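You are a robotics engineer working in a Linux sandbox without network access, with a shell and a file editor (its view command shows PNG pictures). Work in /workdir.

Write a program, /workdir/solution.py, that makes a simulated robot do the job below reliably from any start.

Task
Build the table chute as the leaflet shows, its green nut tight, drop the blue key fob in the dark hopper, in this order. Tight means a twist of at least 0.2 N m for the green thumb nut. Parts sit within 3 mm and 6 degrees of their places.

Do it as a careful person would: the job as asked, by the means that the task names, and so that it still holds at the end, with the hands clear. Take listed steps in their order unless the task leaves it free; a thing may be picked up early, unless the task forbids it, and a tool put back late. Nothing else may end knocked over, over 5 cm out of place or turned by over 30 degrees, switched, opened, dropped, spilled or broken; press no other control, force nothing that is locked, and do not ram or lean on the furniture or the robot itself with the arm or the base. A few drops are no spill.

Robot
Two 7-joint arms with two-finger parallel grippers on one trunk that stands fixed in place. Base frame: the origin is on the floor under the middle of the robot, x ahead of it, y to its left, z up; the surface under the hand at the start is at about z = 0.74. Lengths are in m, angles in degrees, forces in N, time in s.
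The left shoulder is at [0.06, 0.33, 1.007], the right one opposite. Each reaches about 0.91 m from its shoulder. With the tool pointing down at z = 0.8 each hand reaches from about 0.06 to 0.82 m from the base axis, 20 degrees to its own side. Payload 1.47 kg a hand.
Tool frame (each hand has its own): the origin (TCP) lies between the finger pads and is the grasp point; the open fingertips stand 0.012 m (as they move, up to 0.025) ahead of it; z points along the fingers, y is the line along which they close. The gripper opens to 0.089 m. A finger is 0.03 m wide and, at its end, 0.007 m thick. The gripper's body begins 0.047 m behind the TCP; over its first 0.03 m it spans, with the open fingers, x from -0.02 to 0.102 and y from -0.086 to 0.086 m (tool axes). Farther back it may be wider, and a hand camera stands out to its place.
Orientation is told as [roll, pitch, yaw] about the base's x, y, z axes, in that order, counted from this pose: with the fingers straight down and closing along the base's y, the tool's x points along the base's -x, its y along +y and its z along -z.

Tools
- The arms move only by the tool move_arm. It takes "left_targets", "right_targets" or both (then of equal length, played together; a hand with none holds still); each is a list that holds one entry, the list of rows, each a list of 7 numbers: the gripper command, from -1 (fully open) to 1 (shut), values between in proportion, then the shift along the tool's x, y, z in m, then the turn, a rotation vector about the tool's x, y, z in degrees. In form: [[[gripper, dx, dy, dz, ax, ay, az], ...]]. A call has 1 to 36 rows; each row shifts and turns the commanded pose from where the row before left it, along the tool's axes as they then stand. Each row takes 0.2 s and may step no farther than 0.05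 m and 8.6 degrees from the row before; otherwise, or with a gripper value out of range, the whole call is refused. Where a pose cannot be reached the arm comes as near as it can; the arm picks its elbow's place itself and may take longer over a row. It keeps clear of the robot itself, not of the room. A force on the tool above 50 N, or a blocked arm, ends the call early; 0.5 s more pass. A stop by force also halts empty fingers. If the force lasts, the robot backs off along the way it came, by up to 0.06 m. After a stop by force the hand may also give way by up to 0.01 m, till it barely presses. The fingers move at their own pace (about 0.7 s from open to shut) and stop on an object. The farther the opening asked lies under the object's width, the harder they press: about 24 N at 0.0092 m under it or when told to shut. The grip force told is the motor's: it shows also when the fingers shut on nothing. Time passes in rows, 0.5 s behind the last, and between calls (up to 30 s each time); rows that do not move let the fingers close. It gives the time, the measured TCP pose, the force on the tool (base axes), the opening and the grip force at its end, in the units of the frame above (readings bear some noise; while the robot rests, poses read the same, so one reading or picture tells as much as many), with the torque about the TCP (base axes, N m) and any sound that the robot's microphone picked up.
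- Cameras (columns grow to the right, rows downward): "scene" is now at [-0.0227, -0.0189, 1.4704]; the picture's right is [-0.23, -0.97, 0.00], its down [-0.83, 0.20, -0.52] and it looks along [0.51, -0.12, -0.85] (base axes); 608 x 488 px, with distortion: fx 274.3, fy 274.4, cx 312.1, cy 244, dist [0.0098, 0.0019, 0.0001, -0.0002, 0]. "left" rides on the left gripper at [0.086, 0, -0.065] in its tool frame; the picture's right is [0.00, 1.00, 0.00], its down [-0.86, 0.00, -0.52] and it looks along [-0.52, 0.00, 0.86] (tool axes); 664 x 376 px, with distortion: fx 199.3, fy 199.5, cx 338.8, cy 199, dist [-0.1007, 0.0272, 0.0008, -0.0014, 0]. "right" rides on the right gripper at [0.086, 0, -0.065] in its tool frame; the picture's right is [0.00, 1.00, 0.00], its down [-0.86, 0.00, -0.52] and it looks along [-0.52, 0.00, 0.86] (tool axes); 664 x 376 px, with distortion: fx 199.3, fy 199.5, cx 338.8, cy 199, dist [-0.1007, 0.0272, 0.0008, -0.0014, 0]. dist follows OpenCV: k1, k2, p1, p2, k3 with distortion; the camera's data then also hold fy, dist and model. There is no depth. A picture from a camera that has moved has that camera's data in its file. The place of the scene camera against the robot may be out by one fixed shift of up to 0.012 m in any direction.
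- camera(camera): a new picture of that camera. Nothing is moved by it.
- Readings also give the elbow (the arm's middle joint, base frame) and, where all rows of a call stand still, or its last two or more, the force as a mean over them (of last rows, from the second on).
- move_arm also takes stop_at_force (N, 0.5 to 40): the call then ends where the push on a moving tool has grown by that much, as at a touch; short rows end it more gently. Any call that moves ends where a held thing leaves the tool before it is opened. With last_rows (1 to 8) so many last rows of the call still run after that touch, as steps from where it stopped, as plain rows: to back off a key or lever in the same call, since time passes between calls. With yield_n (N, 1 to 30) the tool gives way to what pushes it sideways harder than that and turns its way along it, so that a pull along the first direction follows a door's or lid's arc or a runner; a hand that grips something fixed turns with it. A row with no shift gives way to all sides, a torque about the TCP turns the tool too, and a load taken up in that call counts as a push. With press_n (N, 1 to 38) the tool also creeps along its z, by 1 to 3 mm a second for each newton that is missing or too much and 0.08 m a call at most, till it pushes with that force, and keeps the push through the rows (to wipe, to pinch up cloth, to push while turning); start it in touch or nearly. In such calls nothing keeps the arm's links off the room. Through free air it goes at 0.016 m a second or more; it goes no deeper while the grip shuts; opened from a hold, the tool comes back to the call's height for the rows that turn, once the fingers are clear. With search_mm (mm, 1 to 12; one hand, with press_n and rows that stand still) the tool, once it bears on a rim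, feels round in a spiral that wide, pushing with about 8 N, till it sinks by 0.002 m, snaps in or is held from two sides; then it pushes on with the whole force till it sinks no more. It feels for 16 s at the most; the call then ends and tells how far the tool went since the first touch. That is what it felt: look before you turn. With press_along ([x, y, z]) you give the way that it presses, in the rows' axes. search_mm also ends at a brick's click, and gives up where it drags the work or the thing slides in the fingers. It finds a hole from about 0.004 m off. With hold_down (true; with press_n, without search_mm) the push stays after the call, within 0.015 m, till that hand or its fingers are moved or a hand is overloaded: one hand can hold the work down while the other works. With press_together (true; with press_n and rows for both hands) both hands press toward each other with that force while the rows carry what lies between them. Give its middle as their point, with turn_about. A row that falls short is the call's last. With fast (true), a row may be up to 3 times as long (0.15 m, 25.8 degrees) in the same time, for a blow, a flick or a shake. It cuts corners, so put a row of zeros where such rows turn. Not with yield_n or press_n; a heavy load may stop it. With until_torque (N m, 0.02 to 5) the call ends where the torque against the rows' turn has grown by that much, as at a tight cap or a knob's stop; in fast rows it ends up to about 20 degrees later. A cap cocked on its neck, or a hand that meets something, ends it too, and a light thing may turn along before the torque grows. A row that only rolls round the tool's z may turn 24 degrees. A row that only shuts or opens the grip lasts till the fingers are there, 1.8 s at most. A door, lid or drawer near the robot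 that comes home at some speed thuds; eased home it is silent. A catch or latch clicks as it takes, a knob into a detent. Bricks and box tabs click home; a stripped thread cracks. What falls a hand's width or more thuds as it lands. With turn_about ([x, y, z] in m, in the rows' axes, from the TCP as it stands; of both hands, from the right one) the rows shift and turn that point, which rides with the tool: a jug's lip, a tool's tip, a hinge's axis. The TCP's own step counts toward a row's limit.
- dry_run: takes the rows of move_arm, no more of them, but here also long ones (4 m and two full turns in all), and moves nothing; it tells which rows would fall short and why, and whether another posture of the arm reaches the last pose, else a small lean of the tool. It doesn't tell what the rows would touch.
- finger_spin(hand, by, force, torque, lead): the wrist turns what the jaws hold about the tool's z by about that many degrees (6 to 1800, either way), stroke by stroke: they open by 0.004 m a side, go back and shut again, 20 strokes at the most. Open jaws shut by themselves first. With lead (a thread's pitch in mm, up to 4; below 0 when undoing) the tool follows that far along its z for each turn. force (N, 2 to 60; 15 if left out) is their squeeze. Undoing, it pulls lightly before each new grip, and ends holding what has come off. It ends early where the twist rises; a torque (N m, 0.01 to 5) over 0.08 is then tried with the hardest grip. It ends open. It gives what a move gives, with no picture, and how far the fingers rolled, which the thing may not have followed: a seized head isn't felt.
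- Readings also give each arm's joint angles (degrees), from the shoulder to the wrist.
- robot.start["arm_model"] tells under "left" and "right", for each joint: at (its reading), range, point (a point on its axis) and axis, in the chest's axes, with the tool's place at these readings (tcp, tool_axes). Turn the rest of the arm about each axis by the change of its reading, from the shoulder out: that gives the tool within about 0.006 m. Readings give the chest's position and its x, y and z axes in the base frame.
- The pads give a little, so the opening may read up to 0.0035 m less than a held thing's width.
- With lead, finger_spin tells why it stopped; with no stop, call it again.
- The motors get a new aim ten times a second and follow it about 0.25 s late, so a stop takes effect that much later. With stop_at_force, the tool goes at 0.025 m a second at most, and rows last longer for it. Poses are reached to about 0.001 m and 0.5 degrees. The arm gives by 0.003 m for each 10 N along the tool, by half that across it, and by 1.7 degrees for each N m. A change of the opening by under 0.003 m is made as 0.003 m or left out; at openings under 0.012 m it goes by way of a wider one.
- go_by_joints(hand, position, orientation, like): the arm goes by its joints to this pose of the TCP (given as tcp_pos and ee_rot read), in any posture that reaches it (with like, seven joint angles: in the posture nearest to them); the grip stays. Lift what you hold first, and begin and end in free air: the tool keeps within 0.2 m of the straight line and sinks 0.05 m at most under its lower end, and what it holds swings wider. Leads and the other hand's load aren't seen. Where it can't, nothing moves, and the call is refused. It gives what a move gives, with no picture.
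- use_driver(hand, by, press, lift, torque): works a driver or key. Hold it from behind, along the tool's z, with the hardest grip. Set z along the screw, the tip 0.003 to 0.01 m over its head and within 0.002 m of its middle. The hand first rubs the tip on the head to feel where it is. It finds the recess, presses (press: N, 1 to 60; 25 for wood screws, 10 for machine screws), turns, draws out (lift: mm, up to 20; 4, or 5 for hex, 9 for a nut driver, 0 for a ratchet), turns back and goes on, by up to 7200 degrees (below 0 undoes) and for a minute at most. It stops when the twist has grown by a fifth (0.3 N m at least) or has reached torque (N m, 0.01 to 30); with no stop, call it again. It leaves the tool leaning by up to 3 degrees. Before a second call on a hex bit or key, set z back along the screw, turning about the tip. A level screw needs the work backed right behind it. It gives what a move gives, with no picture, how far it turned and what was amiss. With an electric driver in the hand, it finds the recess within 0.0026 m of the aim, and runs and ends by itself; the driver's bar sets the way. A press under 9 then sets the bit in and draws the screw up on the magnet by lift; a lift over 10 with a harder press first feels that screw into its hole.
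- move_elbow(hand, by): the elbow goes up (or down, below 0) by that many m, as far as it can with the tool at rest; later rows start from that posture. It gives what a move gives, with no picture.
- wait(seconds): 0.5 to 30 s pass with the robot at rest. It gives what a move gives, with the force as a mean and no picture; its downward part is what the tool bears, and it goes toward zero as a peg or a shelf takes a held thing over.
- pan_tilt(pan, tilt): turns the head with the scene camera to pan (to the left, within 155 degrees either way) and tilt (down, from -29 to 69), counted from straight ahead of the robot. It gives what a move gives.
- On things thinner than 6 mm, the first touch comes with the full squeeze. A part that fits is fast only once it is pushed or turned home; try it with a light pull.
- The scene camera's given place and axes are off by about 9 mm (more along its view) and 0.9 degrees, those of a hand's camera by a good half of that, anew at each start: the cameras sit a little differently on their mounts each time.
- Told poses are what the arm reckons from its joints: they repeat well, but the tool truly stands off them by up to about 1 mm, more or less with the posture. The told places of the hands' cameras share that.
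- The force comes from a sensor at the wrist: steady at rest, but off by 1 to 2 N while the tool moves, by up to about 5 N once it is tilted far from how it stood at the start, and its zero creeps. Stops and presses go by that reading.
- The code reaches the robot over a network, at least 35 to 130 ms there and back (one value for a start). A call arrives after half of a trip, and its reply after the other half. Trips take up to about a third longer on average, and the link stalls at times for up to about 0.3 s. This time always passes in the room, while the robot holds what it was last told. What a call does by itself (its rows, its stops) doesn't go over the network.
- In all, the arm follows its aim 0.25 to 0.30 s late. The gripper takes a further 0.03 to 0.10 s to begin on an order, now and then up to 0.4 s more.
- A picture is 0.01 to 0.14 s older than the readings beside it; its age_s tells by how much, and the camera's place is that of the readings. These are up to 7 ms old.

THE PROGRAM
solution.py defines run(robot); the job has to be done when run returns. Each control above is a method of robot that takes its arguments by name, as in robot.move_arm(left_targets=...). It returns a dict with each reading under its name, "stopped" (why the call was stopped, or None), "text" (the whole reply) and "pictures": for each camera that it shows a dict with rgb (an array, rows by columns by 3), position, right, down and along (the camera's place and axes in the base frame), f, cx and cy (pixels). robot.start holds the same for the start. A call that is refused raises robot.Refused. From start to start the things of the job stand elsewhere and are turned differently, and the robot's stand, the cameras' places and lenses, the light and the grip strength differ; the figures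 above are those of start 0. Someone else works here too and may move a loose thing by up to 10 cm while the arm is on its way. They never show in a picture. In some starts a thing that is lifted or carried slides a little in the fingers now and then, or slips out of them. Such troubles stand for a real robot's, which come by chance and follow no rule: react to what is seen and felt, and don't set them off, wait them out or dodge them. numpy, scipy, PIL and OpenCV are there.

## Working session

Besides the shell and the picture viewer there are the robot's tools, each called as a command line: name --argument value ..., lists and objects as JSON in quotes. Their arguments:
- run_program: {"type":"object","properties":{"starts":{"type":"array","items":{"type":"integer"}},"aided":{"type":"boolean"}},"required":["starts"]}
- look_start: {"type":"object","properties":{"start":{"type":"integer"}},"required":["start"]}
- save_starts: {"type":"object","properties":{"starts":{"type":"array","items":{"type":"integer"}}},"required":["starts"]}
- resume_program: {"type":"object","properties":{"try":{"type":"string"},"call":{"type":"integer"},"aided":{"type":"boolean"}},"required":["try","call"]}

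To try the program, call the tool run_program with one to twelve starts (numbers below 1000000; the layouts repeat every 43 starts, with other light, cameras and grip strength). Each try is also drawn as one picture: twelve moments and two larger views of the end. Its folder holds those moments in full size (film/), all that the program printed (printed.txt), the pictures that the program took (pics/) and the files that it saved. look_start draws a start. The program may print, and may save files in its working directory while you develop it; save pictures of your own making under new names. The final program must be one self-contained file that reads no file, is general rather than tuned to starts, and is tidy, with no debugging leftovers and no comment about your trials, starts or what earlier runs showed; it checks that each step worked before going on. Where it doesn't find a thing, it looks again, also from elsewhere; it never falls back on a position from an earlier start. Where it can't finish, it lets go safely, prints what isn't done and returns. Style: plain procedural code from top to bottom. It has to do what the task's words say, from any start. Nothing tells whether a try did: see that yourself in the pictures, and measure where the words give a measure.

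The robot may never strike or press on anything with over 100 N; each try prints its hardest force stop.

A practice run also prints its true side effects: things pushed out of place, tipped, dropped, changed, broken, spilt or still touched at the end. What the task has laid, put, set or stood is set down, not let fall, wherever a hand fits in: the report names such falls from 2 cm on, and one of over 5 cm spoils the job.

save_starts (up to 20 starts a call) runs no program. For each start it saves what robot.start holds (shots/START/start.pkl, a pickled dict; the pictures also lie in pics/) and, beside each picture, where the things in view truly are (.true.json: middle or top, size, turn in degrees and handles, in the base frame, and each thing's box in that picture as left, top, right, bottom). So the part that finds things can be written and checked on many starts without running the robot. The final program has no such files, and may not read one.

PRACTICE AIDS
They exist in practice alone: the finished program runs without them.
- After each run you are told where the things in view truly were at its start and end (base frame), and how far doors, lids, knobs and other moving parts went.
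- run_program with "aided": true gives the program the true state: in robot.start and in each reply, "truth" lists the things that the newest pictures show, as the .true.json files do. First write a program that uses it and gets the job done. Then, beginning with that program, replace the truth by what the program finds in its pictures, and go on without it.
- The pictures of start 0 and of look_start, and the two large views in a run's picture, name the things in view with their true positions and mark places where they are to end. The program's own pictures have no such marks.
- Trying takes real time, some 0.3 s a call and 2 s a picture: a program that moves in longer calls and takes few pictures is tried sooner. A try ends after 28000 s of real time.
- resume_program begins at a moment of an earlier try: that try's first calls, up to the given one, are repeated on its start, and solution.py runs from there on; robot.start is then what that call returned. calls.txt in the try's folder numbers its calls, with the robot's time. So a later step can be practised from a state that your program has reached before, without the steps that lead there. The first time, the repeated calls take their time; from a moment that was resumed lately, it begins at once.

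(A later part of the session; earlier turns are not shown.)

```bash
cd /workdir && cat dev/tail.py dev/drops.py dev/ed.py dev/L.sh dev/sum.py dev/env.py; ls; ls runs 2>/dev/null | tail -20
```

```text
# ---- development logging
import pickle as _pk, time as _tm, traceback as _tb
_LOG = open('dev.txt', 'w'); _SHOTS = []; _DEPTH = [0]; _TRUTH = {}; _CALLS = [0]; _INHAND = {}; _QUIET = []
np.set_printoptions(precision=1, suppress=True, linewidth=200)
_TN={"short pillar":"short pillar","medium pillar":"medium pillar","tall pillar":"tall pillar","low section":"low slide section","medium section":"medium slide section","high section":"high-walled slide section","hopper":"dark hopper","nut":"green thumb nut","guard":"orange dish guard","sign":"green sign","fob":"blue key fob","dish":"clear dish","print board":"print board","pillar board":"pillar board","leaflet":"chute leaflet"}
def _log(*a):
    print('%4d %6.1f ' % (_CALLS[0], READING.get('time', 0)) + '  ' * _DEPTH[0], *a, file=_LOG, flush=True)
def _brief(x):
    if isinstance(x, dict):
        if 'coming' in x:
            a, b = (PLACES[x['name']] if x['name'] in PLACES else np.eye(4)) @ x['hold'], x['goal'] @ x['hold']
            return '<%s %s c%.1f w%.0f tilt %.0f/%.0f cam %.0f/%.0f open %.0f/%.0f>' % (x['name'], x['hand'], x['cost'], x['width'], tilt_of(a), tilt_of(b), heading(a), heading(b), x['coming'][0], x['going'][0]) + ('' if x['home'] else ' TABLE %s' % (x['goal'][:3, 3] * 1000))
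        return 'view' if 'image' in x else 'dict'
    if isinstance(x, np.ndarray): return '%s y%.0f' % (x[:3, 3] * 1000, heading(x)) if x.shape == (4, 4) else str(x * 1000 if np.abs(x).max() < 2 else x)
    if isinstance(x, (list, tuple)): return '[%d]' % len(x) if len(x) > 3 or isinstance(x, list) else '(' + ','.join(map(_brief, x)) + ')'
    if isinstance(x, (float, np.floating)): return '%.3f' % x
    return '' if isinstance(x, _Robot) else str(x)
def _state(): return {**{k: v for k, v in PLACES.items()}, **({'held': HELD['hold']} if HELD else {})}
def _wrap(name, changes=False):
    if name not in globals(): return
    f = globals()[name]
    def g(*a, **k):
        before, t = _state(), _tm.process_time()
        if name in ('take', 'put', 'search_for', 'tighten', 'nudge_dish'): _log(name, *map(_brief, a[:2]))
        _DEPTH[0] += 1
        if name == 'tighten': _QUIET.append(1)
        try: r = f(*a, **k)
        finally: _DEPTH[0] -= 1
        extra = ''
        if name == 'tighten': _QUIET.clear()
        if changes:
            for n, p in _state().items():
                if n in before and p is not before[n] and (n == 'plate' or n not in BUILT):
                    if n == 'held': d = to_step(inverse(p) @ before[n]); d[:3] = carry(inverse(p), MODELS[HELD['name']]['middle']) - carry(inverse(before[n]), MODELS[HELD['name']]['middle'])
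                    else: d = np.r_[middle_of(n, p) - middle_of(n, before[n]), to_step(p @ inverse(before[n]))[3:]]
                    extra += ' %s%s' % (n, d * [1e3, 1e3, 1e3, 57.3, 57.3, 57.3])
        if name == 'feel_home': extra = 'seated-aim %s seated-global %s' % ((middle_of(HELD['name'], held_pose(tool_of(a[1]))) - middle_of(HELD['name'], a[2])) * 1000, (middle_of(HELD['name'], held_pose(tool_of(a[1]))) - middle_of(HELD['name'], homes_of(HELD['name'])[0])) * 1000)
        if name == 'search_near':
            t0 = _TRUTH.get(_TN[a[1]], {})
            extra = 'true %s tilt %s' % (np.array(t0.get('centre', [0] * 3)) * 1000, t0.get('tilt')) + (' err %s tilt %.0f' % ((middle_of(a[1]) - t0.get('centre', 0)) * 1000, np.degrees(np.arccos(np.clip(PLACES[a[1]][2, 2], -1, 1)))) if r else '')
        if name == 'find_the_rest': extra = str([n for n in _TN if n not in PLACES])
        if name in ('follow', 'sits_home'): extra += ' sup %.2f' % settle(a[0], PLACES[a[0]], a[1])[0]
        if name == 'take_stock': extra = 'plate %s %.2f missing %s' % (PLACES['plate'][:2, 3] * 1000, heading(PLACES['plate']), [n for n in _TN if n not in PLACES])
        _log('=', name, _brief(r), extra, 'cpu%.0f' % (_tm.process_time() - t) if _tm.process_time() - t > 1 else '')
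        return r
    globals()[name] = g
class _Robot:
    def __init__(s, r): s.r, s.start, s.Refused = r, r.start, r.Refused
    def __getattr__(s, n):
        def g(**k):
            _CALLS[0] += 1
            hand = k.get('hand') or k.get('camera') or ('left' if 'left_targets' in k else 'right')
            try: r = getattr(s.r, n)(**k)
            except s.r.Refused as e:
                _log('!REFUSED', n, e); raise
            for t in r.get('truth') or []:
                t = t if isinstance(t, dict) else {}
                if 'centre' in t:
                    old = _TRUTH.get(t['name'])
                    if old and np.linalg.norm(np.subtract(old['centre'], t['centre'])) > 0.0025 and t['name'] != _TN.get(HELD.get('name')):
                        _log('#MOVED', t['name'], old['centre'], old['yaw'], '->', t['centre'], t['yaw'], t['tilt'])
                    _TRUTH[t['name']] = t
                    if t['name'] == _TN.get(HELD.get('name')) and n != 'camera' and not _QUIET:
                        T = pose_of(r[hand + '_tcp_pos'], Rotation.from_euler('xyz', r[hand + '_ee_rot'], degrees=True).as_matrix() @ FINGERS_DOWN)
                        now = carry(inverse(T), np.array(t['centre'])) * 1000
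                        if _INHAND.get('name') == t['name'] and np.linalg.norm(now - _INHAND['at']) > 2.2:
                            _log('#SLID', t['name'], now - _INHAND['at'], 'gravity', -T[2, :3], 'tilt', _INHAND['tilt'], t['tilt'])
                        if _INHAND.get('name') != t['name'] or np.linalg.norm(now - _INHAND['at']) > 2.2: _INHAND.update(name=t['name'], at=now, tilt=t['tilt'])
            if not HELD: _INHAND.clear()
            if n == 'camera':
                pic = {a: b for a, b in r['pictures'][hand].items() if a != 'rgb'}
                _SHOTS.append(dict(call=_CALLS[0], hand=hand, pic=pic, tool=tool_of(hand), width=width_of(hand), places=dict(PLACES), mounts=dict(MOUNTS), held=dict(HELD), built=list(BUILT), truth=r.get('truth'), reading={a: b for a, b in READING.items() if a not in ('pictures', 'truth', 'text', 'arm_model')}))
                t = _TRUTH.get(_TN.get(HELD.get('name')))
                _log('.look', hand, 'held err %s yaw %s tilt %s' % ((middle_of(HELD['name'], held_pose(tool_of(hand))) - t['centre']) * 1000, t['yaw'], t['tilt']) if t and r.get('truth') else '')
                return r
            rows = (k.get('left_targets') or k.get('right_targets') or [[]])[0]
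            opts = {a: b for a, b in k.items() if a not in ('left_targets', 'right_targets', 'hand', 'position', 'orientation', 'like', 'press_along')}
            odd = ''
            if n == 'go_by_joints':
                odd = 'dt%.1f dq%.0f off%.0f' % (r['time'] - READING['time'], np.abs(np.subtract(k['like'], joints_of(hand))).max(), np.abs(np.subtract(k['like'], r[hand + '_joint angles'])).max())
            said = [l for l in r['text'].split('\n') if l.strip() and l.split(':')[0].strip() not in r]
            _log('.' + n, hand[0], len(rows) or '', opts or '', odd, np.array(r[hand + '_tcp_pos']) * 1000, 'F', np.array(r[hand + '_force']), 'M%.2f nut %s %s' % (r[hand + '_moment'][2], _TRUTH.get(_TN['nut'], {}).get('yaw'), _TRUTH.get(_TN['nut'], {}).get('centre', [0] * 3)[2]) if HELD.get('name') == 'nut' else '', 'w%.1f' % (r[hand + '_grip_width'] * 1000), (r['stopped'] or '').split('; the commanded')[0].replace('the force on the tool changed by as much as was asked', 'touch').replace('stopped in ', '').replace(' (%s hand)' % hand, ''), ' | '.join(said)[:400],
                 {a: r[a] for a in r if a not in s.start and a not in ('stopped', 'text', 'truth') and not any(w in a for w in ('mean force', 'joints allow', 'stopped in'))} or '')
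            return r
        return g
for _n in ('take', 'put', 'next_move', 'park', 'take_stock', 'search_for', 'search_near', 'tighten', 'feel_home', 'goal_for_held', 'start_thread', 'find_again', 'find_the_rest', 'nudge_dish', 'in_the_way', 'plate_offset'): _wrap(_n)
for _n in ('follow', 'has_slid', 'sits_home'): _wrap(_n, True)
_run = run
def run(robot):
    try: _run(_Robot(robot))
    except Exception:
        _log(_tb.format_exc()); print(_tb.format_exc()[-600:])
    _pk.dump(_SHOTS, open('shots.pkl', 'wb'))


# ---- development: drop each part once, and go on after a failure where that makes sense
_DROPPED = []
_put0 = put
def put(robot, move):
    name, hand = move["name"], move["hand"]
    if name in _DROPPED or name not in _DROP_NAMES: return _put0(robot, move)
    _DROPPED.append(name)
    rng = np.random.default_rng(int(READING["time"] * 100))
    start = AIMS[hand]
    for _ in range(20):
        way = turn("z", rng.normal(0, 50))[:3, :3] @ unit((move["goal"] - held_pose(start))[:3, 3] * (1, 1, 0)) * rng.uniform(0.005, 0.035)
        up = rng.uniform(0.02, 0.033)
        poses = [shift(*(way * max(k - 1, 0) + UP * up * min(k, 3.5))) @ start for k in range(7)]
        joints = [best_posture(ARMS[hand], p, joints_of(hand))[0] for p in poses]
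        if all(j is not None for j in joints) and min(room_at(hand, p, j) for p, j in list(zip(poses, joints))[2:]) > 0.012: break
    else:
        poses = [raised(start, 0.012 * k) for k in range(7)]
    rows = [row(hand, to_step(inverse(a) @ b)) for a, b in zip(poses, poses[1:])]
    for r in rows[3:]: r[0] = float(1 - 2 * min(move["width"] + 14, OPEN) / OPEN)
    _log("INJECT", name)
    send(robot, hand, rows)
    AIMS[hand] = tool_of(hand)
    return _put0(robot, move) if still_held(robot, move) else "lost"

def run(robot):
    note(robot.start)
    for hand in HANDS:
        ARMS[hand], AIMS[hand] = arm_geometry(robot.start, hand), tool_of(hand)
        GRIPS[hand], MOUNTS[hand] = OPEN, np.eye(4)
    take_stock(robot)
    needs = {**PILLAR_UNDER, "nut": "hopper", "fob": "hopper"}
    for name in ORDER:
        if name in needs and needs[name] not in BUILT: continue
        if build(robot, name): BUILT.append(name)
        else: print("FAILED", name); _log("#FAILED", name)
    park(robot, BUSY["hand"])
_DROP_NAMES = ORDER
def edit(p,*pairs):
    s=open(p).read()
    for a,b in pairs:
        assert a in s,(p,a)
        s=s.replace(a,b)
    open(p,'w').write(s)
def cut(p,a,b,new=''):
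    s=open(p).read();i=s.index(a);j=s.index(b,i+1) if b else len(s)
    open(p,'w').write(s[:i]+new+s[j:])
#!/bin/sh
# L.sh RUN FROM TO : raw lines by call number
awk -v a=$2 -v b=$3 '$1>=a && $1<=b' runs/$1/dev.txt | sed -e "s/stop_at_force/saf/; s/the left tool went since the first touch/went/; s/the right tool went since the first touch/went/; s/it sank and bears again, or is held from two sides/sank/; s/  */ /g; s/\.move_arm/mv/; s/\.go_by_joints/gj/; s/'//g" | cut -c1-${4:-200}
"sum.py RUNPREFIX : the notable lines of the runs' logs"
import sys,glob,re,os
N=int(os.environ.get('N',24))
for d in sorted(glob.glob('runs/%s*'%sys.argv[1]),key=lambda d:int(re.sub(r'\D','',d.split('start')[1]))):
    L=open(d+'/dev.txt').read().split('\n');o=[];miss=[];tw=''
    for k,l in enumerate(L):
        s=re.sub(r'\s+',' ',l).strip();w=s.split(' ');t=' '.join(w[:1]+w[2:]).replace("'",'')
        m=re.search(r'= feel_home (\w+) seated-aim \[ ?(\S+) (\S+) ',s)
        if m: miss.append('%.1f'%(float(m[2])**2+float(m[3])**2)**.5+('' if m[1]=='True' else '!'))
        if '= tighten' in s: tw='nut %s M%s'%(w[4],re.search(r' M(\S+)',L[k-1])[1] if ' M' in L[k-1] else '?')
        if (re.search(r'#SLID|#MOVED|REFUSED|Traceback|Error|= (take|put) (again|lost|stuck)|= (has_slid) True|= (feel_home|start_thread|sits_home|follow|park|find_again|search_for) False|= search_near|#FAILED|= nudge|= next_move None|= goal_for_held|TABLE.*cpu|left the|blocked|above 50|too high',s)
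            or '= find_the_rest' in s and '[]' not in s or 'sound' in s or ('touch' in s and re.search(r"force': (5|6|8|10|15)\}",s))):
            if '#MOVED' in s and re.search(r'fob|nut',s) and k>len(L)-40: continue
            if "#SLID" in s and (not os.environ.get("SLID") and ("INJECT" in L[k-1] or max(abs(float(x)) for x in re.search(r"\[(.*?)\]",s)[1].split())<3.4)) or "= put lost" in s: continue
            if "REFUSED" in s and o and "REFUSED" in o[-1]: o[-1]+=" "+w[0];continue
            o.append('  '+t[:int(sys.argv[2]) if len(sys.argv)>2 else 150])
    print(d[5:],'calls',L[-2].split()[0],'t',L[-2].split()[1],'aim',' '.join(miss),tw);print('\n'.join(o[:N]+(['  ...']+o[-4:] if len(o)>N else [])))
import sys,os,pickle,time,glob,json
os.environ.setdefault('OMP_NUM_THREADS','1');os.environ.setdefault('OPENBLAS_NUM_THREADS','1')
sys.path.insert(0,'/workdir/dev')
for _f in sorted(glob.glob('/workdir/src/*.py')): exec(compile(open(_f).read(),_f,'exec'))
from mont import mont
np.set_printoptions(precision=3,suppress=True,linewidth=170)
cv2.setNumThreads(1)
def truth(s):
    D={}
    for f in glob.glob(f'/workdir/shots/{s%43}/pics/*.true.json'):
        for t in json.load(open(f))['things']: D[t['name']+('T' if 'top' in t else '')]=t
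    return D
def overlay(v,items,z=1.0,c=None,size=None,flip=True,g=0.7):
    H,W=v['image'].shape[:2];size=size or (int(W*z),int(H*z));c=(W/2,H/2) if c is None else c;s=-z if flip else z
    A=np.array([[s,0,size[0]/2-s*c[0]],[0,s,size[1]/2-s*c[1]]])
    im=cv2.warpAffine((255*(np.clip(v['image'][:,:,::-1],0,255)/255.)**g).astype(np.uint8),A,size,flags=cv2.INTER_CUBIC)
    for it in items:
        m,T=it[:2];_,px,_,_=visible_edges(v,m,T,*it[2:])
        for q in px: cv2.circle(im,tuple(int(x*16) for x in A@np.r_[q,1]),10,(0,0,255),-1,cv2.LINE_AA,4)
    return im
import multiprocessing as mp
plates=pickle.load(open('dev/plates.pkl','rb'))
def load(s,cal=False):
    MOUNTS.update({h:np.eye(4) for h in HANDS});PLACES.clear()
    V=[make_view(*l) for l in pickle.load(open(f'data/survey_{s}.pkl','rb'))]
    if cal:
        M,T=pickle.load(open(f'data/cal_{s}.pkl','rb'));MOUNTS.update(M);PLACES['plate']=T
    return V
SS=sorted(int(f.split('_')[1][:-4]) for f in glob.glob('data/survey_*'))
TN={"short pillar":"short pillar","medium pillar":"medium pillar","tall pillar":"tall pillar","low section":"low slide section","medium section":"medium slide section","high section":"high-walled slide section","hopper":"dark hopper","nut":"green thumb nut","guard":"orange dish guard","sign":"green sign","fob":"blue key fob","dish":"clear dish","print board":"print board","pillar board":"pillar board","leaflet":"chute leaflet"}
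def err(s,n,T):
    t=truth(s).get(TN.get(n))
    if t is None: return '?'
    return '%s %d'%(','.join(map(str,((carry(T,MODELS[n]['middle'])-t['centre'])*1000).round().astype(int))),(heading(T)-t['yaw']+180)%360-180)
def pmap(f,L):
    with mp.Pool(2) as P:
        for o in P.imap(f,L): print(o,flush=True)
def true_scene(s):
    "PLACES from the truth files, else from the survey"
    st=pickle.load(open(f'shots/{s}/start.pkl','rb'))
    for h in HANDS: ARMS[h]=arm_geometry(st,h);GRIPS[h]=OPEN
    note(st);PLACES.clear()
    if os.path.exists(f'data/pl_{s}.pkl'): PLACES.update(pickle.load(open(f'data/pl_{s}.pkl','rb')))
    else: return False
    return True
def desc(m,pose):
    if m is None: return 'NONE'
    a,b=pose@m['hold'],m['goal']@m['hold']
    return '%s c%.1f w%.0f tilt %.0f/%.0f cam %.0f/%.0f open %.0f/%.0f'%(m['hand'][0],m['cost'],m['width'],tilt_of(a),tilt_of(b),heading(a),heading(b),m['coming'][0],m['going'][0])+('' if m.get('home',1) else ' TABLE %s'%m['goal'][:3,3].round(2))
def shots(run):
    "the logged looks of a run, by call number"
    d=glob.glob(f'runs/{run}*')[0] if not os.path.isdir(str(run)) else run
    F=sorted((f for f in glob.glob(d+'/pics/*.png') if not os.path.basename(f).startswith('000_') and 'scene' not in f),key=lambda f:int(os.path.basename(f).split('_')[0]))
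    L=pickle.load(open(d+'/shots.pkl','rb'));F=F[len(F)-len(L):]
    return {s['call']:dict(s,file=f) for s,f in zip(L,F)}
def restore(s):
    PLACES.clear();PLACES.update(s['places']);MOUNTS.update(s['mounts']);HELD.clear();HELD.update(s['held']);BUILT[:]=s['built'];READING.update(s['reading'])
    rgb=cv2.imread(s['file'])[:,:,::-1]
    return make_view(s['hand'],dict(s['pic'],rgb=rgb),s['tool'],s['width'])
def grid(ims,n,path='view/a.png'):
    while len(ims)%n: ims.append(ims[0]*0)
    cv2.imwrite(path,np.vstack([np.hstack(ims[k:k+n]) for k in range(0,len(ims),n)]))
data
dev
mk.sh
pics
runs
shots
solution.py
src
start0
view
010_start2
010_start3
011_start10
011_start15
011_start2
011_start5
011_start6
011_start8
012_start1
013_start3
014_start0
015_start0
016_start0
016_start1
016_start3
017_start1
018_start11
018_start14
018_start2
018_start5
```

```bash
cd /workdir && grep -n "tighten" runs/018_start*/dev.txt | cut -c1-200; N=70 python3 dev/sum.py 018_start14 170
```

```text
runs/018_start11/dev.txt:875: 583 1259.8    tighten  <nut left c3.5 w27 tilt 0/0 cam -120/-0 open 47/47>
runs/018_start11/dev.txt:930: 637 1377.8    = tighten True  
runs/018_start14/dev.txt:845: 555 1176.3    tighten  <nut left c4.9 w27 tilt 10/10 cam -30/30 open 47/47>
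runs/018_start14/dev.txt:943: 651 1333.3    = tighten True  
runs/018_start2/dev.txt:760: 486 1007.7    tighten  <nut right c3.1 w27 tilt 0/0 cam -90/165 open 47/47>
runs/018_start2/dev.txt:825: 550 1127.1    = tighten True  
018_start14 calls 847 t 1708.7 aim 0.9 2.0 0.6 1.3 1.8 2.0 1.0 1.1 4.4 nut True M0.31
  54 #SLID short pillar [-0.8 3.7 0.6] gravity [-0.8 -0. 0.6] tilt 5 0
  67 = search_near True true [827. 286. 773.] tilt 0 err [-0.2 2. -0. ] tilt 0 cpu14
  78 !REFUSED go_by_joints it found no way there; nothing moved 79
  116 = search_near True true [749. 370. 754.] tilt 87 err [ 0. 1.4 -0.2] tilt 86 cpu17
  116 = next_move <medium pillar left c13.0 w20 tilt 26/60 cam 127/-135 open 40/40> TABLE [449.5 -25. 740. ] cpu14
  126 .move_arm l 2 {stop_at_force: 15} [763.9 352.1 814.8] F [-3.2 -1.2 -0.7] w0.0 row 1: the held thing left the tool
  127 = take lost
  137 = search_near True true [753. 366. 753.] tilt 87 err [0.1 1.9 0.3] tilt 86 cpu15
  137 = next_move <medium pillar left c11.0 w20 tilt 4/0 cam -66/90 open 40/40> TABLE [449.6 186. 749.9] cpu15
  156 = put again
  203 = search_near True true [581. 521. 750.] tilt 90 err [ 0.1 1.5 -0.1] tilt 90 cpu20
  214 !REFUSED go_by_joints it found no way there; nothing moved
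  229 = sits_home False sup 0.78
  263 = search_near True true [622. 248. 774.] tilt 0 err [-0.2 0.4 0.1] tilt 0 cpu14
  310 = search_near True true [545. 343. 777.] tilt 0 err [-0.5 1.1 0.6] tilt 0 cpu13
  332 = sits_home False sup 0.25
  366 = search_near True true [556. 321. 768.] tilt 90 err [ 0.6 0.6 -0.2] tilt 90 cpu14
  366 = next_move <high section left c12.8 w68 tilt 30/60 cam 17/-135 open 88/88> TABLE [463.6 296.1 740. ] cpu6
  380 = has_slid True held[-2.3 -0.2 2.2 -0. -2.6 0. ]
  380 = goal_for_held <high section left c3.7 w68 tilt 63/63 cam 90/-135 open 88/88> TABLE [463.6 296.1 740. ]
  388 = put again
  392 = follow False sup 0.39
  392 = take lost
  401 = search_near True true [463. 293. 781.] tilt 0 err [0.4 1.2 0.4] tilt 0 cpu11
  422 = next_move <hopper right c7.3 w32 tilt 0/0 cam 79/-90 open 52/52> TABLE [464.6 103.1 740. ] cpu8
  434 #SLID dark hopper [-4.1 4.6 4.6] gravity [-0. -0. 1.] tilt 12 5
  443 = search_near True true [ 680. -192. 768.] tilt 5 err [-0.7 0.2 -0.3] tilt 5 cpu23
  443 = next_move <hopper right c14.7 w3 tilt 23/25 cam -116/-45 open 23/23> TABLE [514.6 255.1 740. ] cpu7
  463 = put again
  479 #SLID dark hopper [-1.2 0.9 3.9] gravity [-0.2 0. 1. ] tilt 0 5
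  486 #SLID dark hopper [ 2.3 0.2 -5.8] gravity [-0.2 -0. 1. ] tilt 5 1
  491 = next_move <nut right c10.0 w27 tilt 0/0 cam 115/15 open 47/47> TABLE [464.5 55. 740. ] cpu8
  512 = search_near True true [ 653. -408. 747.] tilt 0 err [-0.7 0.1 -0.5] tilt 0
  512 = next_move <nut right c9.8 w27 tilt 0/0 cam 90/-45 open 47/47> TABLE [464.5 55. 740. ] cpu10
  532 = put again
  641 #MOVED dark hopper [0.668, 0.162, 0.984] -90.0 -> [0.668, 0.159, 0.984] -87.0 0
  676 = search_near True true [ 744. -276. 745.] tilt 81 err [-1.1 -0.5 -0.8] tilt 83 cpu11
  718 = search_near True true [ 417. -213. 745.] tilt 99 err [-0.1 0.3 -2.6] tilt 90 cpu3
  733 !REFUSED go_by_joints it found no way there; nothing moved
  746 #MOVED green sign [0.584, 0.096, 0.765] 89.0 -> [0.549, 0.096, 0.747] 90.0 72
  748 = sits_home False sup 0.06
  760 = sits_home False sup 0.22
  771 = search_near True true [549. 96. 747.] tilt 72 err [ 1.4 1.6 -4.6] tilt 90 cpu2
  771 = next_move None cpu2
  771 #FAILED sign
  794 = search_near True true [548. -72. 743.] tilt 0 err [-1.3 -0.2 -0.2] tilt 90 cpu6
  794 = next_move <fob left c22.6 w45 tilt 60/60 cam -7/-135 open 65/65> TABLE [443.1 248.4 742.8] cpu7
  809 = goal_for_held <fob left c7.1 w45 tilt 30/60 cam -90/-135 open 65/65> TABLE [443.1 248.4 742.8]
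  812 = goal_for_held <fob left c10.0 w45 tilt 30/60 cam -90/-135 open 65/65> TABLE [443.1 248.4 742.8]
  815 = goal_for_held <fob left c4.2 w45 tilt 30/60 cam -90/90 open 65/65> TABLE [449.6 104.3 742.8]
  826 = put again cpu1
```

```bash
cd /workdir && dev/L.sh 018_start14 533 655 190 | grep -v "^ *[0-9]* [0-9.]* *$" | awk 'NR<45 || NR>95'
```

```text
 533 1129.2 mv r 2 [465.8 54.9 890. ] F [-1.3 0.9 -1. ] w46.7 
 534 1138.8 gj r dt2.4 dq77 off0 [ 269.8 -549.9 1129.9] F [-1.5 1. -0.9] w46.7 
 534 1141.2 = park True 
 535 1141.2 mv l 1 [ 270.3 549.7 1130.1] F [-0.8 -0.1 0.5] w46.7 
 536 1142.3 gj l dt4.0 dq156 off6 [482.2 59. 967.7] F [-0.8 0.6 0.3] w46.7 
 537 1146.3 mv l 3 [481.4 59.7 887.9] F [-0.6 0.5 0.4] w46.7 
 538 1147.6 mv l 2 {saf: 6} [481.8 59.6 847.7] F [-0.8 0.4 0.3] w46.7 
 539 1150.0 .look left 
 539 1150.0 = follow True nut[ 1.6 1.3 -0. 0. -0. 0. ] sup 0.81 
 540 1150.0 mv l 3 {saf: 5} [475.9 59.5 808.5] F [-0.6 0.5 0.3] w46.7 
 541 1152.6 .look left 
 541 1152.6 = follow True nut[ 0.1 0.1 -0. -0. -0. -0. ] sup 0.82 
 542 1152.6 mv l 3 {saf: 5} [470.4 57.4 768.8] F [-0.5 0.3 0.3] w46.7 
 543 1155.1 mv l 1 [470.5 57.3 769. ] F [-0.5 0.3 0.4] w27.0 
 544 1156.4 mv l 2 {saf: 15} [469.8 57.2 809.3] F [-0.4 0.3 0.1] M0.00 nut -152.0 0.787 w27.0 
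 545 1158.8 mv l 1 [469.8 57.2 809.3] F [-0.5 0.3 0. ] M0.01 nut -152.0 0.787 w27.0 
 545 1159.6 = take held 
 545 1159.6 put <nut left c4.9 w27 tilt 10/10 cam -30/30 open 47/47>
 546 1159.6 #SLID green thumb nut [ 0.4 -0.1 -2.5] gravity [-0.2 -0. 1. ] tilt 0 0
 546 1159.6 mv l 5 [469.7 57.3 969.8] F [-0.5 0.4 -0.2] M0.00 nut -151.0 0.95 w26.2 
 547 1161.7 #SLID green thumb nut [-1.9 1.1 -0.2] gravity [-0.2 -0. 1. ] tilt 0 1
 547 1161.7 gj l dt4.4 dq183 off3 [ 657.1 171.2 1160.9] F [-1.2 -0.9 0.6] M-0.01 nut 44.0 1.141 w26.2 
 548 1166.1 mv l 4 [ 718.2 160.8 1065.7] F [-1.9 -0.6 1.1] M-0.02 nut 44.0 1.047 w26.2 
 549 1167.6 mv l 2 {saf: 6} [ 718. 160.7 1025.1] F [-1.2 -1.1 0.4] M0.00 nut 44.0 1.006 w26.2 
 550 1170.0 mv l 1 [ 718. 160.7 1025.1] F [-1.2 -0.9 0.4] M0.00 nut 44.0 1.006 w26.2 
 551 1171.0 .look left held err [-0.8 0.6 -3.5] yaw 44.0 tilt 0
 551 1171.0 = has_slid False held[-0.3 -0.1 -0. 0. 0. 0. ] 
 551 1171.0 = plate_offset [-0.1 0.2 0. ] y-0 
 552 1171.0 mv l 2 {saf: 4} [ 718.2 160.5 1020. ] F [-0.9 -1.1 0.3] M0.01 nut 44.0 1.001 w26.2 
 553 1172.4 mv l 8 {saf: 4} [ 718.1 160.8 1008.3] F [-0.8 -1.3 1. ] M0.00 nut 44.0 0.989 w26.2 row 6: touch 
 554 1174.1 mv l 4 {saf: 3} [ 718.1 160.8 1008.3] F [-1.1 -1.4 0.4] M0.00 nut 44.0 0.989 w26.2 row 2: touch 
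 555 1175.2 mv l 2 {saf: 4} [ 718.2 160.8 1008.3] F [-4.4 -0.7 0.8] M0.01 nut 44.0 0.989 w26.2 
 555 1176.3 = start_thread True 
 555 1176.3 tighten <nut left c4.9 w27 tilt 10/10 cam -30/30 open 47/47>
 556 1176.3 mv l 1 [ 718.2 160.8 1008.3] F [-4.4 -1. 0.9] M0.01 nut 44.0 0.989 w26.2 
 557 1177.1 mv l 17 {until_torque: 0.13999999999999999, fast: False} [ 722. 168.3 1007.8] F [ 3.9 1.1 -0.6] M0.05 nut -76.0 0.989 w26.2 
 558 1181.5 mv l 1 [ 722. 168.2 1007.8] F [-1.8 -0.1 -0.1] M0.04 nut -76.0 0.989 w35.0 
 559 1183.1 mv l 9 {fast: True} [ 718.5 159.7 1008.2] F [-1.1 -1.2 0.9] M0.00 nut -76.0 0.989 w35.0 
 560 1185.5 mv l 1 [ 718.1 160.6 1007.8] F [-3.2 0.5 1. ] M0.02 nut -76.0 0.989 w26.2 
 561 1186.8 mv l 9 {until_torque: 0.13999999999999999, fast: np.True_} [ 722.3 168.3 1007.6] F [0.4 2.6 0.1] M0.08 nut 164.0 0.988 w26.2 
 562 1189.2 mv l 1 [ 721.4 165.9 1007.8] F [-1.7 -0.1 0.1] M0.03 nut 164.0 0.988 w35.0 
 563 1190.3 mv l 10 {fast: True} [ 718.8 159.9 1007. ] F [-0.9 -0.9 0.7] M-0.01 nut 164.0 0.988 w35.0 
 564 1192.9 mv l 1 [ 718.3 161. 1007.3] F [-3.4 0.5 0.9] M0.02 nut 164.0 0.988 w26.2 
 565 1194.0 mv l 9 {until_torque: 0.13999999999999999, fast: np.True_} [ 722.2 168.1 1006.7] F [ 1.8 2.4 -0.3] M0.07 nut 44.0 0.988 w26.2 
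 617 1275.0 mv l 9 {fast: True} [ 718.1 160.3 1004.8] F [-0.7 -1.1 0.6] M0.00 nut 149.0 0.985 w35.3 
 618 1277.4 mv l 1 [ 717.9 160.4 1004.5] F [-1.2 -0.8 0.5] M0.00 nut 148.0 0.985 w27.4 
 619 1278.5 mv l 9 {until_torque: 0.13999999999999999, fast: np.True_} [ 722. 168.3 1004. ] F [3.3 1.3 0. ] M0.07 nut 29.0 0.985 w27.4 
 620 1280.9 mv l 1 [ 722.1 168.4 1004. ] F [-1.6 -0.3 0. ] M0.03 nut 29.0 0.985 w35.3 
 621 1282.3 mv l 9 {fast: True} [ 718.6 159.9 1004.8] F [-1.2 -1. 0.8] M-0.01 nut 29.0 0.985 w35.3 
 622 1284.8 mv l 1 [ 718.2 160.7 1004.8] F [-2.6 0.4 0.8] M0.02 nut 28.0 0.985 w27.4 
 623 1285.8 mv l 9 {until_torque: 0.13999999999999999, fast: np.True_} [ 722.2 167.6 1004.2] F [0. 2.3 1.1] M0.03 nut -92.0 0.985 w27.4 
 624 1288.3 mv l 1 [ 721.9 165.4 1003.9] F [-1.4 -0.4 -0.1] M0.03 nut -92.0 0.985 w35.3 
 625 1289.3 mv l 9 {fast: True} [ 718.8 160. 1003.9] F [-1. -1. 0.8] M-0.01 nut -92.0 0.985 w35.3 
 626 1291.8 mv l 1 [ 718.7 160.8 1004.4] F [-2.9 0.6 1.1] M0.02 nut -92.0 0.985 w27.4 
 627 1292.8 mv l 9 {until_torque: 0.13999999999999999, fast: np.True_} [ 722.4 167.3 1003.8] F [-1. 2.6 1.6] M0.02 nut 148.0 0.984 w27.4 
 628 1295.2 mv l 1 [ 721.8 165.5 1003. ] F [-1.4 -0.3 -0.3] M0.02 nut 148.0 0.984 w35.3 
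 629 1296.3 mv l 9 {fast: True} [ 720.2 159. 1003.3] F [-1.2 -1.1 0.8] M0.00 nut 148.0 0.984 w35.3 
 630 1298.7 mv l 1 [ 718.8 160.7 1003.3] F [-2.9 1.2 1.2] M0.02 nut 148.0 0.984 w27.4 
 631 1299.7 mv l 9 {until_torque: 0.13999999999999999, fast: np.True_} [ 722.1 167.2 1002.9] F [-2.3 2.5 0. ] M0.05 nut 28.0 0.984 w27.4 
 632 1302.2 mv l 1 [ 722.3 165.3 1002.6] F [-1.5 0. -0.1] M0.03 nut 28.0 0.984 w35.3 
 633 1303.2 mv l 9 {fast: True} [ 720. 158.8 1003.2] F [-0.9 -1. 0.4] M0.00 nut 28.0 0.984 w35.3 
 634 1305.7 mv l 1 [ 719.4 161.3 1003.9] F [-4.1 1.8 1.2] M0.03 nut 25.0 0.984 w27.4 
 635 1306.9 mv l 9 {until_torque: 0.13999999999999999, fast: np.True_} [ 722.4 166.4 1003.2] F [-4.1 2. 1.3] M-0.01 nut -95.0 0.984 w27.4 
 636 1309.3 mv l 1 [ 723.4 164.5 1002.1] F [-1.1 -0.4 -0.2] M0.01 nut -95.0 0.984 w35.3 
 637 1310.6 mv l 9 {fast: True} [ 720.4 158.1 1003.3] F [-0.8 -0.9 0.7] M0.00 nut -95.0 0.984 w35.3 
 638 1313.0 mv l 1 [ 720. 161.5 1003.1] F [-3.8 2.7 1.4] M0.03 nut -100.0 0.984 w27.0 
 639 1314.3 mv l 9 {until_torque: 0.13999999999999999, fast: np.True_} [ 722.1 165.9 1002.7] F [-8.2 3.6 1.7] M0.03 nut 139.0 0.983 w27.0 
 640 1316.7 mv l 1 [ 722.1 165.9 1002.7] F [-1.6 -0.2 -0.1] M0.02 nut 139.0 0.983 w35.0 
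 641 1318.2 #MOVED dark hopper [0.668, 0.162, 0.984] -90.0 -> [0.668, 0.159, 0.984] -87.0 0
 641 1318.2 mv l 9 {fast: True} [ 720.7 158. 1002.8] F [-0.7 -1.1 0.7] M-0.01 nut 139.0 0.983 w35.0 
 642 1320.6 mv l 1 [ 719.8 161.3 1002.8] F [-5.4 2.8 1.9] M0.02 nut 135.0 0.983 w26.2 
 643 1321.6 mv l 9 {until_torque: 0.13999999999999999, fast: np.True_} [ 721.1 165.4 1002.7] F [-0.4 -0.2 -0.2] M-0.10 nut 43.0 0.983 w26.2 row 8: the torque grew by the amount asked 
 644 1323.8 mv l 1 [ 721.1 165.4 1002.7] F [-1.6 -0.4 -0.1] M0.02 nut 44.0 0.983 w35.0 
 645 1324.8 mv l 8 {fast: True} [ 718.1 160.4 1005.3] F [-0.9 -1.3 0.7] M0.00 nut 44.0 0.983 w35.0 
 646 1327.0 mv l 1 [ 718.1 160.5 1005.2] F [-0.4 -0.8 0.7] M-0.01 nut 44.0 0.983 w26.2 
 647 1328.1 mv l 2 [ 718. 160.8 1005.2] F [-1.9 -0.9 0.9] M0.14 nut 41.0 0.983 w26.2 
 648 1329.1 mv l 2 [ 717.8 160.8 1005.2] F [-0.7 -0.9 0.7] M0.19 nut 38.0 0.983 w26.2 
 649 1330.2 mv l 2 [ 717.7 161. 1005.2] F [-0.1 -1.2 0.6] M0.17 nut 36.0 0.983 w26.2 
 650 1331.2 mv l 2 [ 717.7 161.3 1005.2] F [-0.1 -1.7 0.8] M0.23 nut 34.0 0.983 w26.2 
 651 1332.3 mv l 2 [ 717.5 161.7 1005.1] F [-1.1 -0.5 1.1] M0.31 nut 32.0 0.983 w26.2 
 651 1333.3 = tighten True 
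 652 1333.3 mv l 2 [ 717.5 161.7 1005. ] F [-1. -0.5 1.1] w26.2 
 653 1334.3 mv l 1 [ 717.6 161.6 1005. ] F [-1.2 -1.1 0.8] w46.7 
 654 1335.4 mv l 3 {saf: 8} [ 704.9 155.1 1083.4] F [-0.9 -1. 0.5] w46.7 
 655 1339.4 .look left 
 655 1339.4 = sits_home True sup 0.65 
 655 1339.4 = put home cpu1
 655 1339.4 = next_move <guard right c5.4 w58 tilt 33/50 cam 127/90 open 78/78> cpu2
 655 1339.4 take <guard right c5.4 w58 tilt 33/50 cam 127/90 open 78/78>
```

```bash
cd /workdir && dev/L.sh 018_start2 476 553 170
```

```text
 476 990.6 mv r 1 [ 596.9 -535.3 769.5] F [ 0.7 -0.9 0.1] w27.2 
 477 991.8 mv r 2 {saf: 15} [ 596.6 -535.1 809.5] F [ 0.7 -0.7 0.2] M0.00 nut 118.0 0.787 w27.2 
 478 994.2 mv r 1 [ 596.6 -535.1 809.3] F [ 0.8 -1. 0.1] M-0.01 nut 118.0 0.787 w27.2 
 478 995.0 = take held 
 478 995.0 put <nut right c3.1 w27 tilt 0/0 cam -90/165 open 47/47>
 479 995.0 gj r dt4.8 dq197 off4 [ 571.3 13.1 1065.8] F [ 0.9 -0.8 0.1] M0.00 nut 12.0 1.044 w27.2 
 480 999.8 mv r 2 {saf: 6} [ 570.8 12. 1025.9] F [ 0.7 -1. 0.5] M0.00 nut 13.0 1.004 w27.2 
 481 1002.1 mv r 1 [ 570.8 12.2 1025.9] F [ 0.7 -0.6 0.2] M0.01 nut 13.0 1.004 w27.2 
 482 1002.9 .look right held err [-0.1 -0.9 -1. ] yaw 13.0 tilt 0
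 482 1002.9 = has_slid False held[ 0.2 0.1 -0. 0. -0. 0. ] 
 482 1002.9 = plate_offset [-0.2 0.6 0. ] y-0 
 483 1002.9 mv r 2 {saf: 4} [ 571.5 13.5 1019.9] F [ 0.6 -1.2 0. ] M0.01 nut 13.0 0.998 w27.2 
 484 1004.1 mv r 8 {saf: 4} [ 572.1 11.8 1011.2] F [ 0.6 -1. 0.3] M-0.01 nut 11.0 0.989 w27.2 row 5: touch 
 485 1005.7 mv r 4 {saf: 3} [ 572.1 11.9 1011.2] F [ 1.2 -1.8 -0.1] M-0.01 nut 11.0 0.989 w27.2 row 3: touch 
 486 1006.8 mv r 2 {saf: 4} [ 572.1 11.9 1011.2] F [ 3.1 -1.9 0.2] M0.03 nut 11.0 0.989 w27.2 
 486 1007.7 = start_thread True 
 486 1007.7 tighten <nut right c3.1 w27 tilt 0/0 cam -90/165 open 47/47>
 487 1007.7 mv r 1 [ 572.1 11.9 1011.2] F [ 2.9 -2.5 0.4] M0.01 nut 11.0 0.989 w27.2 
 488 1008.5 mv r 25 {until_torque: 0.13999999999999999, fast: False} [ 571.9 11.7 1010.8] F [ 0.9 -3.4 -0.7] M0.02 nut -170.0 0.988 w27.2 
 489 1014.1 mv r 1 [ 571.7 12.6 1011.3] F [ 0.8 -0.9 0.2] M0.01 nut -170.0 0.988 w35.2 
 490 1015.1 mv r 13 {fast: True} [ 571.8 12.9 1011.1] F [ 0.6 -0.9 0. ] M0.00 nut -170.0 0.988 w35.2 
 491 1018.3 mv r 1 [ 571.5 11.8 1011.2] F [-1.1 -3.6 0.8] M0.00 nut -170.0 0.988 w27.2 
 492 1019.3 mv r 13 {until_torque: 0.13999999999999999, fast: np.True_} [ 572.6 11.5 1010.9] F [ 2.6 -3.5 0.2] M0.02 nut 10.0 0.988 w27.2 
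 493 1022.5 mv r 1 [ 571.9 12.8 1011. ] F [ 0.5 -0.6 0. ] M0.00 nut 10.0 0.988 w35.2 
 494 1023.4 mv r 13 {fast: True} [ 571.4 12.7 1010.2] F [ 0.5 -0.8 0.3] M0.00 nut 10.0 0.988 w35.2 
 495 1026.6 mv r 1 [ 571.4 12.2 1010.4] F [-0.5 -2.6 0.5] M0.00 nut 10.0 0.988 w27.2 
 496 1027.6 mv r 13 {until_torque: 0.13999999999999999, fast: np.True_} [ 572.8 11.3 1009.8] F [ 2.6 -3.3 0.1] M0.03 nut -171.0 0.987 w27.2 
 497 1031.2 mv r 1 [ 571.7 12.9 1010.7] F [ 0.7 -0.9 0.3] M0.01 nut -171.0 0.987 w35.2 
 498 1032.2 mv r 13 {fast: True} [ 571.9 12.8 1010. ] F [ 0.7 -0.9 0.2] M0.01 nut -171.0 0.987 w35.2 
 499 1035.4 mv r 1 [ 571.8 11.9 1010. ] F [-0.9 -3.2 0.7] M0.00 nut -171.0 0.987 w27.2 
 500 1036.3 mv r 13 {until_torque: 0.13999999999999999, fast: np.True_} [ 572.4 11.5 1009.5] F [ 0.7 -3.9 0.6] M0.02 nut 9.0 0.987 w27.2 
 501 1039.5 mv r 1 [ 571.5 12.9 1009.4] F [ 0.6 -1. 0.5] M0.00 nut 9.0 0.987 w35.2 
 502 1040.5 mv r 13 {fast: True} [ 571.1 12.5 1008.5] F [ 0.6 -0.7 -0.5] M0.01 nut 9.0 0.987 w35.2 
 503 1043.8 mv r 1 [ 571.6 12. 1008.9] F [ 0.4 -2.6 0.2] M0.02 nut 9.0 0.987 w27.2 
 504 1044.8 mv r 13 {until_torque: 0.13999999999999999, fast: np.True_} [ 572.6 11.4 1008.6] F [ 2.2 -3.3 0.2] M0.02 nut -172.0 0.986 w27.2 
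 505 1048.0 mv r 1 [ 571.8 12.8 1009.6] F [ 0.6 -0.8 0.3] M0.01 nut -172.0 0.986 w35.2 
 506 1049.0 mv r 13 {fast: True} [ 571.4 12.9 1008.9] F [ 0.6 -0.7 0.3] M0.01 nut -172.0 0.986 w35.2 
 507 1052.2 mv r 1 [ 571.1 12.3 1008.8] F [-0.8 -3. 0.9] M0.00 nut -172.0 0.986 w27.2 
 508 1053.1 mv r 13 {until_torque: 0.13999999999999999, fast: np.True_} [ 572.8 11.4 1008.6] F [ 4.3 -2.8 0.1] M0.02 nut 7.0 0.986 w27.2 
 509 1056.7 mv r 1 [ 572.7 11.4 1008.6] F [ 0.9 -0.9 0.2] M0.00 nut 7.0 0.986 w35.2 
 510 1058.1 mv r 13 {fast: True} [ 571.6 12.9 1009. ] F [ 0.8 -0.7 0.4] M0.00 nut 7.0 0.986 w35.2 
 511 1061.3 mv r 1 [ 571.3 12.1 1008.6] F [-0.9 -3.3 0.8] M0.00 nut 7.0 0.986 w27.2 
 512 1062.3 mv r 13 {until_torque: 0.13999999999999999, fast: np.True_} [ 572.7 11.5 1008.1] F [ 2.1 -3.4 0.3] M0.02 nut -174.0 0.985 w27.2 
 513 1065.5 mv r 1 [ 571.4 12.7 1008. ] F [ 0.8 -0.9 0.3] M0.01 nut -174.0 0.985 w35.2 
 514 1066.4 mv r 13 {fast: True} [ 571.6 13.1 1007.6] F [ 0.6 -0.8 0. ] M0.01 nut -174.0 0.985 w35.2 
 515 1069.6 mv r 1 [ 571.4 12. 1007.4] F [-0.7 -2.9 0.8] M0.01 nut -174.0 0.985 w27.2 
 516 1070.6 mv r 13 {until_torque: 0.13999999999999999, fast: np.True_} [ 572.5 11.5 1007.1] F [ 2.5 -3.7 0.2] M0.02 nut 5.0 0.985 w26.8 
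 517 1073.8 mv r 1 [ 571.6 12.6 1008.1] F [ 0.6 -1.1 0.2] M0.00 nut 5.0 0.985 w35.2 
 518 1074.8 mv r 13 {fast: True} [ 571.6 12.8 1006.6] F [ 0.9 -1. 0.4] M0.01 nut 5.0 0.985 w35.2 
 519 1078.0 mv r 1 [ 571.4 12.3 1006.8] F [ 0. -1.9 0.1] M0.03 nut 5.0 0.985 w26.8 
 520 1079.0 mv r 13 {until_torque: 0.13999999999999999, fast: np.True_} [ 572.7 11.4 1006.5] F [ 3. -3. 0.2] M0.03 nut -177.0 0.984 w26.8 
 521 1082.2 mv r 1 [ 571.7 12.8 1007.5] F [ 0.5 -0.6 0.1] M0.00 nut -177.0 0.984 w34.8 
 522 1083.2 mv r 13 {fast: True} [ 571.4 12.7 1007. ] F [ 0.7 -0.8 0. ] M0.00 nut -177.0 0.984 w34.8 
 523 1086.3 mv r 1 [ 571.6 12. 1006.9] F [-0.7 -3.2 0.9] M0.03 nut -177.0 0.984 w26.8 
 524 1087.3 mv r 13 {until_torque: 0.13999999999999999, fast: np.True_} [ 572.5 11.5 1006.4] F [ 2.4 -3.1 0.3] M-0.01 nut 2.0 0.984 w26.8 
 525 1090.5 mv r 1 [ 571.7 12.8 1006.5] F [ 0.8 -0.8 0.4] M0.00 nut 2.0 0.984 w34.8 
 526 1091.5 mv r 13 {fast: True} [ 571.7 12.6 1006.3] F [ 0.6 -0.6 0.2] M0.00 nut 2.0 0.984 w34.8 
 527 1094.7 mv r 1 [ 571.4 12.1 1006.4] F [-0.5 -2.6 0.6] M0.03 nut 2.0 0.984 w26.8 
 528 1095.6 mv r 13 {until_torque: 0.13999999999999999, fast: np.True_} [ 572.8 11.5 1005.9] F [ 1.7 -3.1 0.3] M0.03 nut -179.0 0.983 w26.8 
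 529 1098.8 mv r 1 [ 571.9 12.7 1006.2] F [ 0.6 -0.6 0.3] M0.01 nut -179.0 0.983 w34.8 
 530 1099.8 mv r 13 {fast: True} [ 571.9 12.6 1006.4] F [ 0.5 -0.9 0.2] M0.00 nut -179.0 0.983 w34.8 
 531 1103.0 mv r 1 [ 571.7 11.8 1006.3] F [ 0.3 -2.1 0.1] M0.03 nut -179.0 0.983 w26.4 
 532 1104.2 mv r 13 {until_torque: 0.13999999999999999, fast: np.True_} [ 572.2 11.6 1006. ] F [-1.1 -2.5 1.2] M-0.14 nut 10.0 0.983 w26.4 row 13: the torque grew by the 
 533 1107.3 mv r 1 [ 572.2 11.7 1005.9] F [ 0.8 -1. 0.3] M0.00 nut 10.0 0.983 w34.8 
 534 1108.3 mv r 13 {fast: True} [ 571.9 12. 1004.9] F [ 0.5 -0.7 0.2] M0.00 nut 10.0 0.983 w34.8 
 535 1111.5 mv r 1 [ 571.8 12. 1005. ] F [ 0.4 -0.7 0.4] M0.01 nut 10.0 0.983 w27.2 
 536 1112.4 mv r 2 [ 571.8 12. 1005. ] F [ 0.6 -1.6 0.6] M0.16 nut 7.0 0.983 w27.2 
 537 1113.4 mv r 2 [ 571.8 12. 1005. ] F [ 0.6 -1.3 0.3] M0.20 nut 4.0 0.983 w27.2 
 538 1114.4 mv r 2 [ 571.8 12. 1005. ] F [-0.1 -1.5 0.8] M0.14 nut 4.0 0.983 w27.2 
 539 1115.4 mv r 2 [ 571.8 12. 1004.9] F [-0.2 -1.3 0.4] M0.13 nut 3.0 0.983 w27.2 
 540 1116.3 mv r 2 [ 571.8 12.1 1004.9] F [-1.7 -1.9 0.5] M0.11 nut 3.0 0.983 w27.2 
 541 1117.3 mv r 2 [ 572.1 11.9 1004.9] F [ 0.8 -0.7 0.2] M0.04 nut 3.0 0.983 w27.2 
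 542 1118.3 mv r 2 [ 572.1 11.9 1004.9] F [1.6 0. 0.1] M0.07 nut 3.0 0.983 w26.8 
 543 1119.3 mv r 2 [ 572.2 11.8 1004.9] F [ 1. -0.4 0.4] M0.08 nut 3.0 0.983 w26.8 
 544 1120.2 mv r 2 [ 572.1 11.9 1004.9] F [ 1.6 -0.3 0.4] M0.16 nut 3.0 0.983 w26.4 
 545 1121.2 mv r 2 [ 572. 12. 1004.9] F [ 0.6 -1.3 0.4] M0.21 nut 2.0 0.983 w26.4 
 546 1122.2 mv r 2 [ 571.9 12.1 1004.9] F [ 0.9 -0.5 0.4] M0.21 nut 0.0 0.983 w26.8 
 547 1123.2 mv r 2 [ 571.9 12.1 1004.9] F [ 1.3 -0.3 0.2] M0.25 nut -2.0 0.983 w26.8 
 548 1124.2 mv r 2 [ 571.9 12.1 1004.8] F [ 2. -0.2 0.2] M0.23 nut -2.0 0.983 w26.8 
 549 1125.1 mv r 2 [ 571.9 12.2 1004.8] F [ 0.2 -1.2 0.2] M0.20 nut -2.0 0.983 w27.2 
 550 1126.1 mv r 2 [ 571.9 12.2 1004.8] F [-0.3 -1.7 1. ] M0.15 nut -2.0 0.983 w27.2 
 550 1127.1 = tighten True 
 551 1127.1 mv r 2 [ 571.9 12.2 1004.8] F [ 1.6 -0.3 0.1] w27.2 
 552 1128.1 mv r 1 [ 571.9 12.1 1004.8] F [ 0.8 -0.8 0.2] w47.2 
 553 1129.0 mv r 3 {saf: 8} [ 572. 11.9 1084.3] F [ 0.7 -0.9 0.2] w47.2 
```

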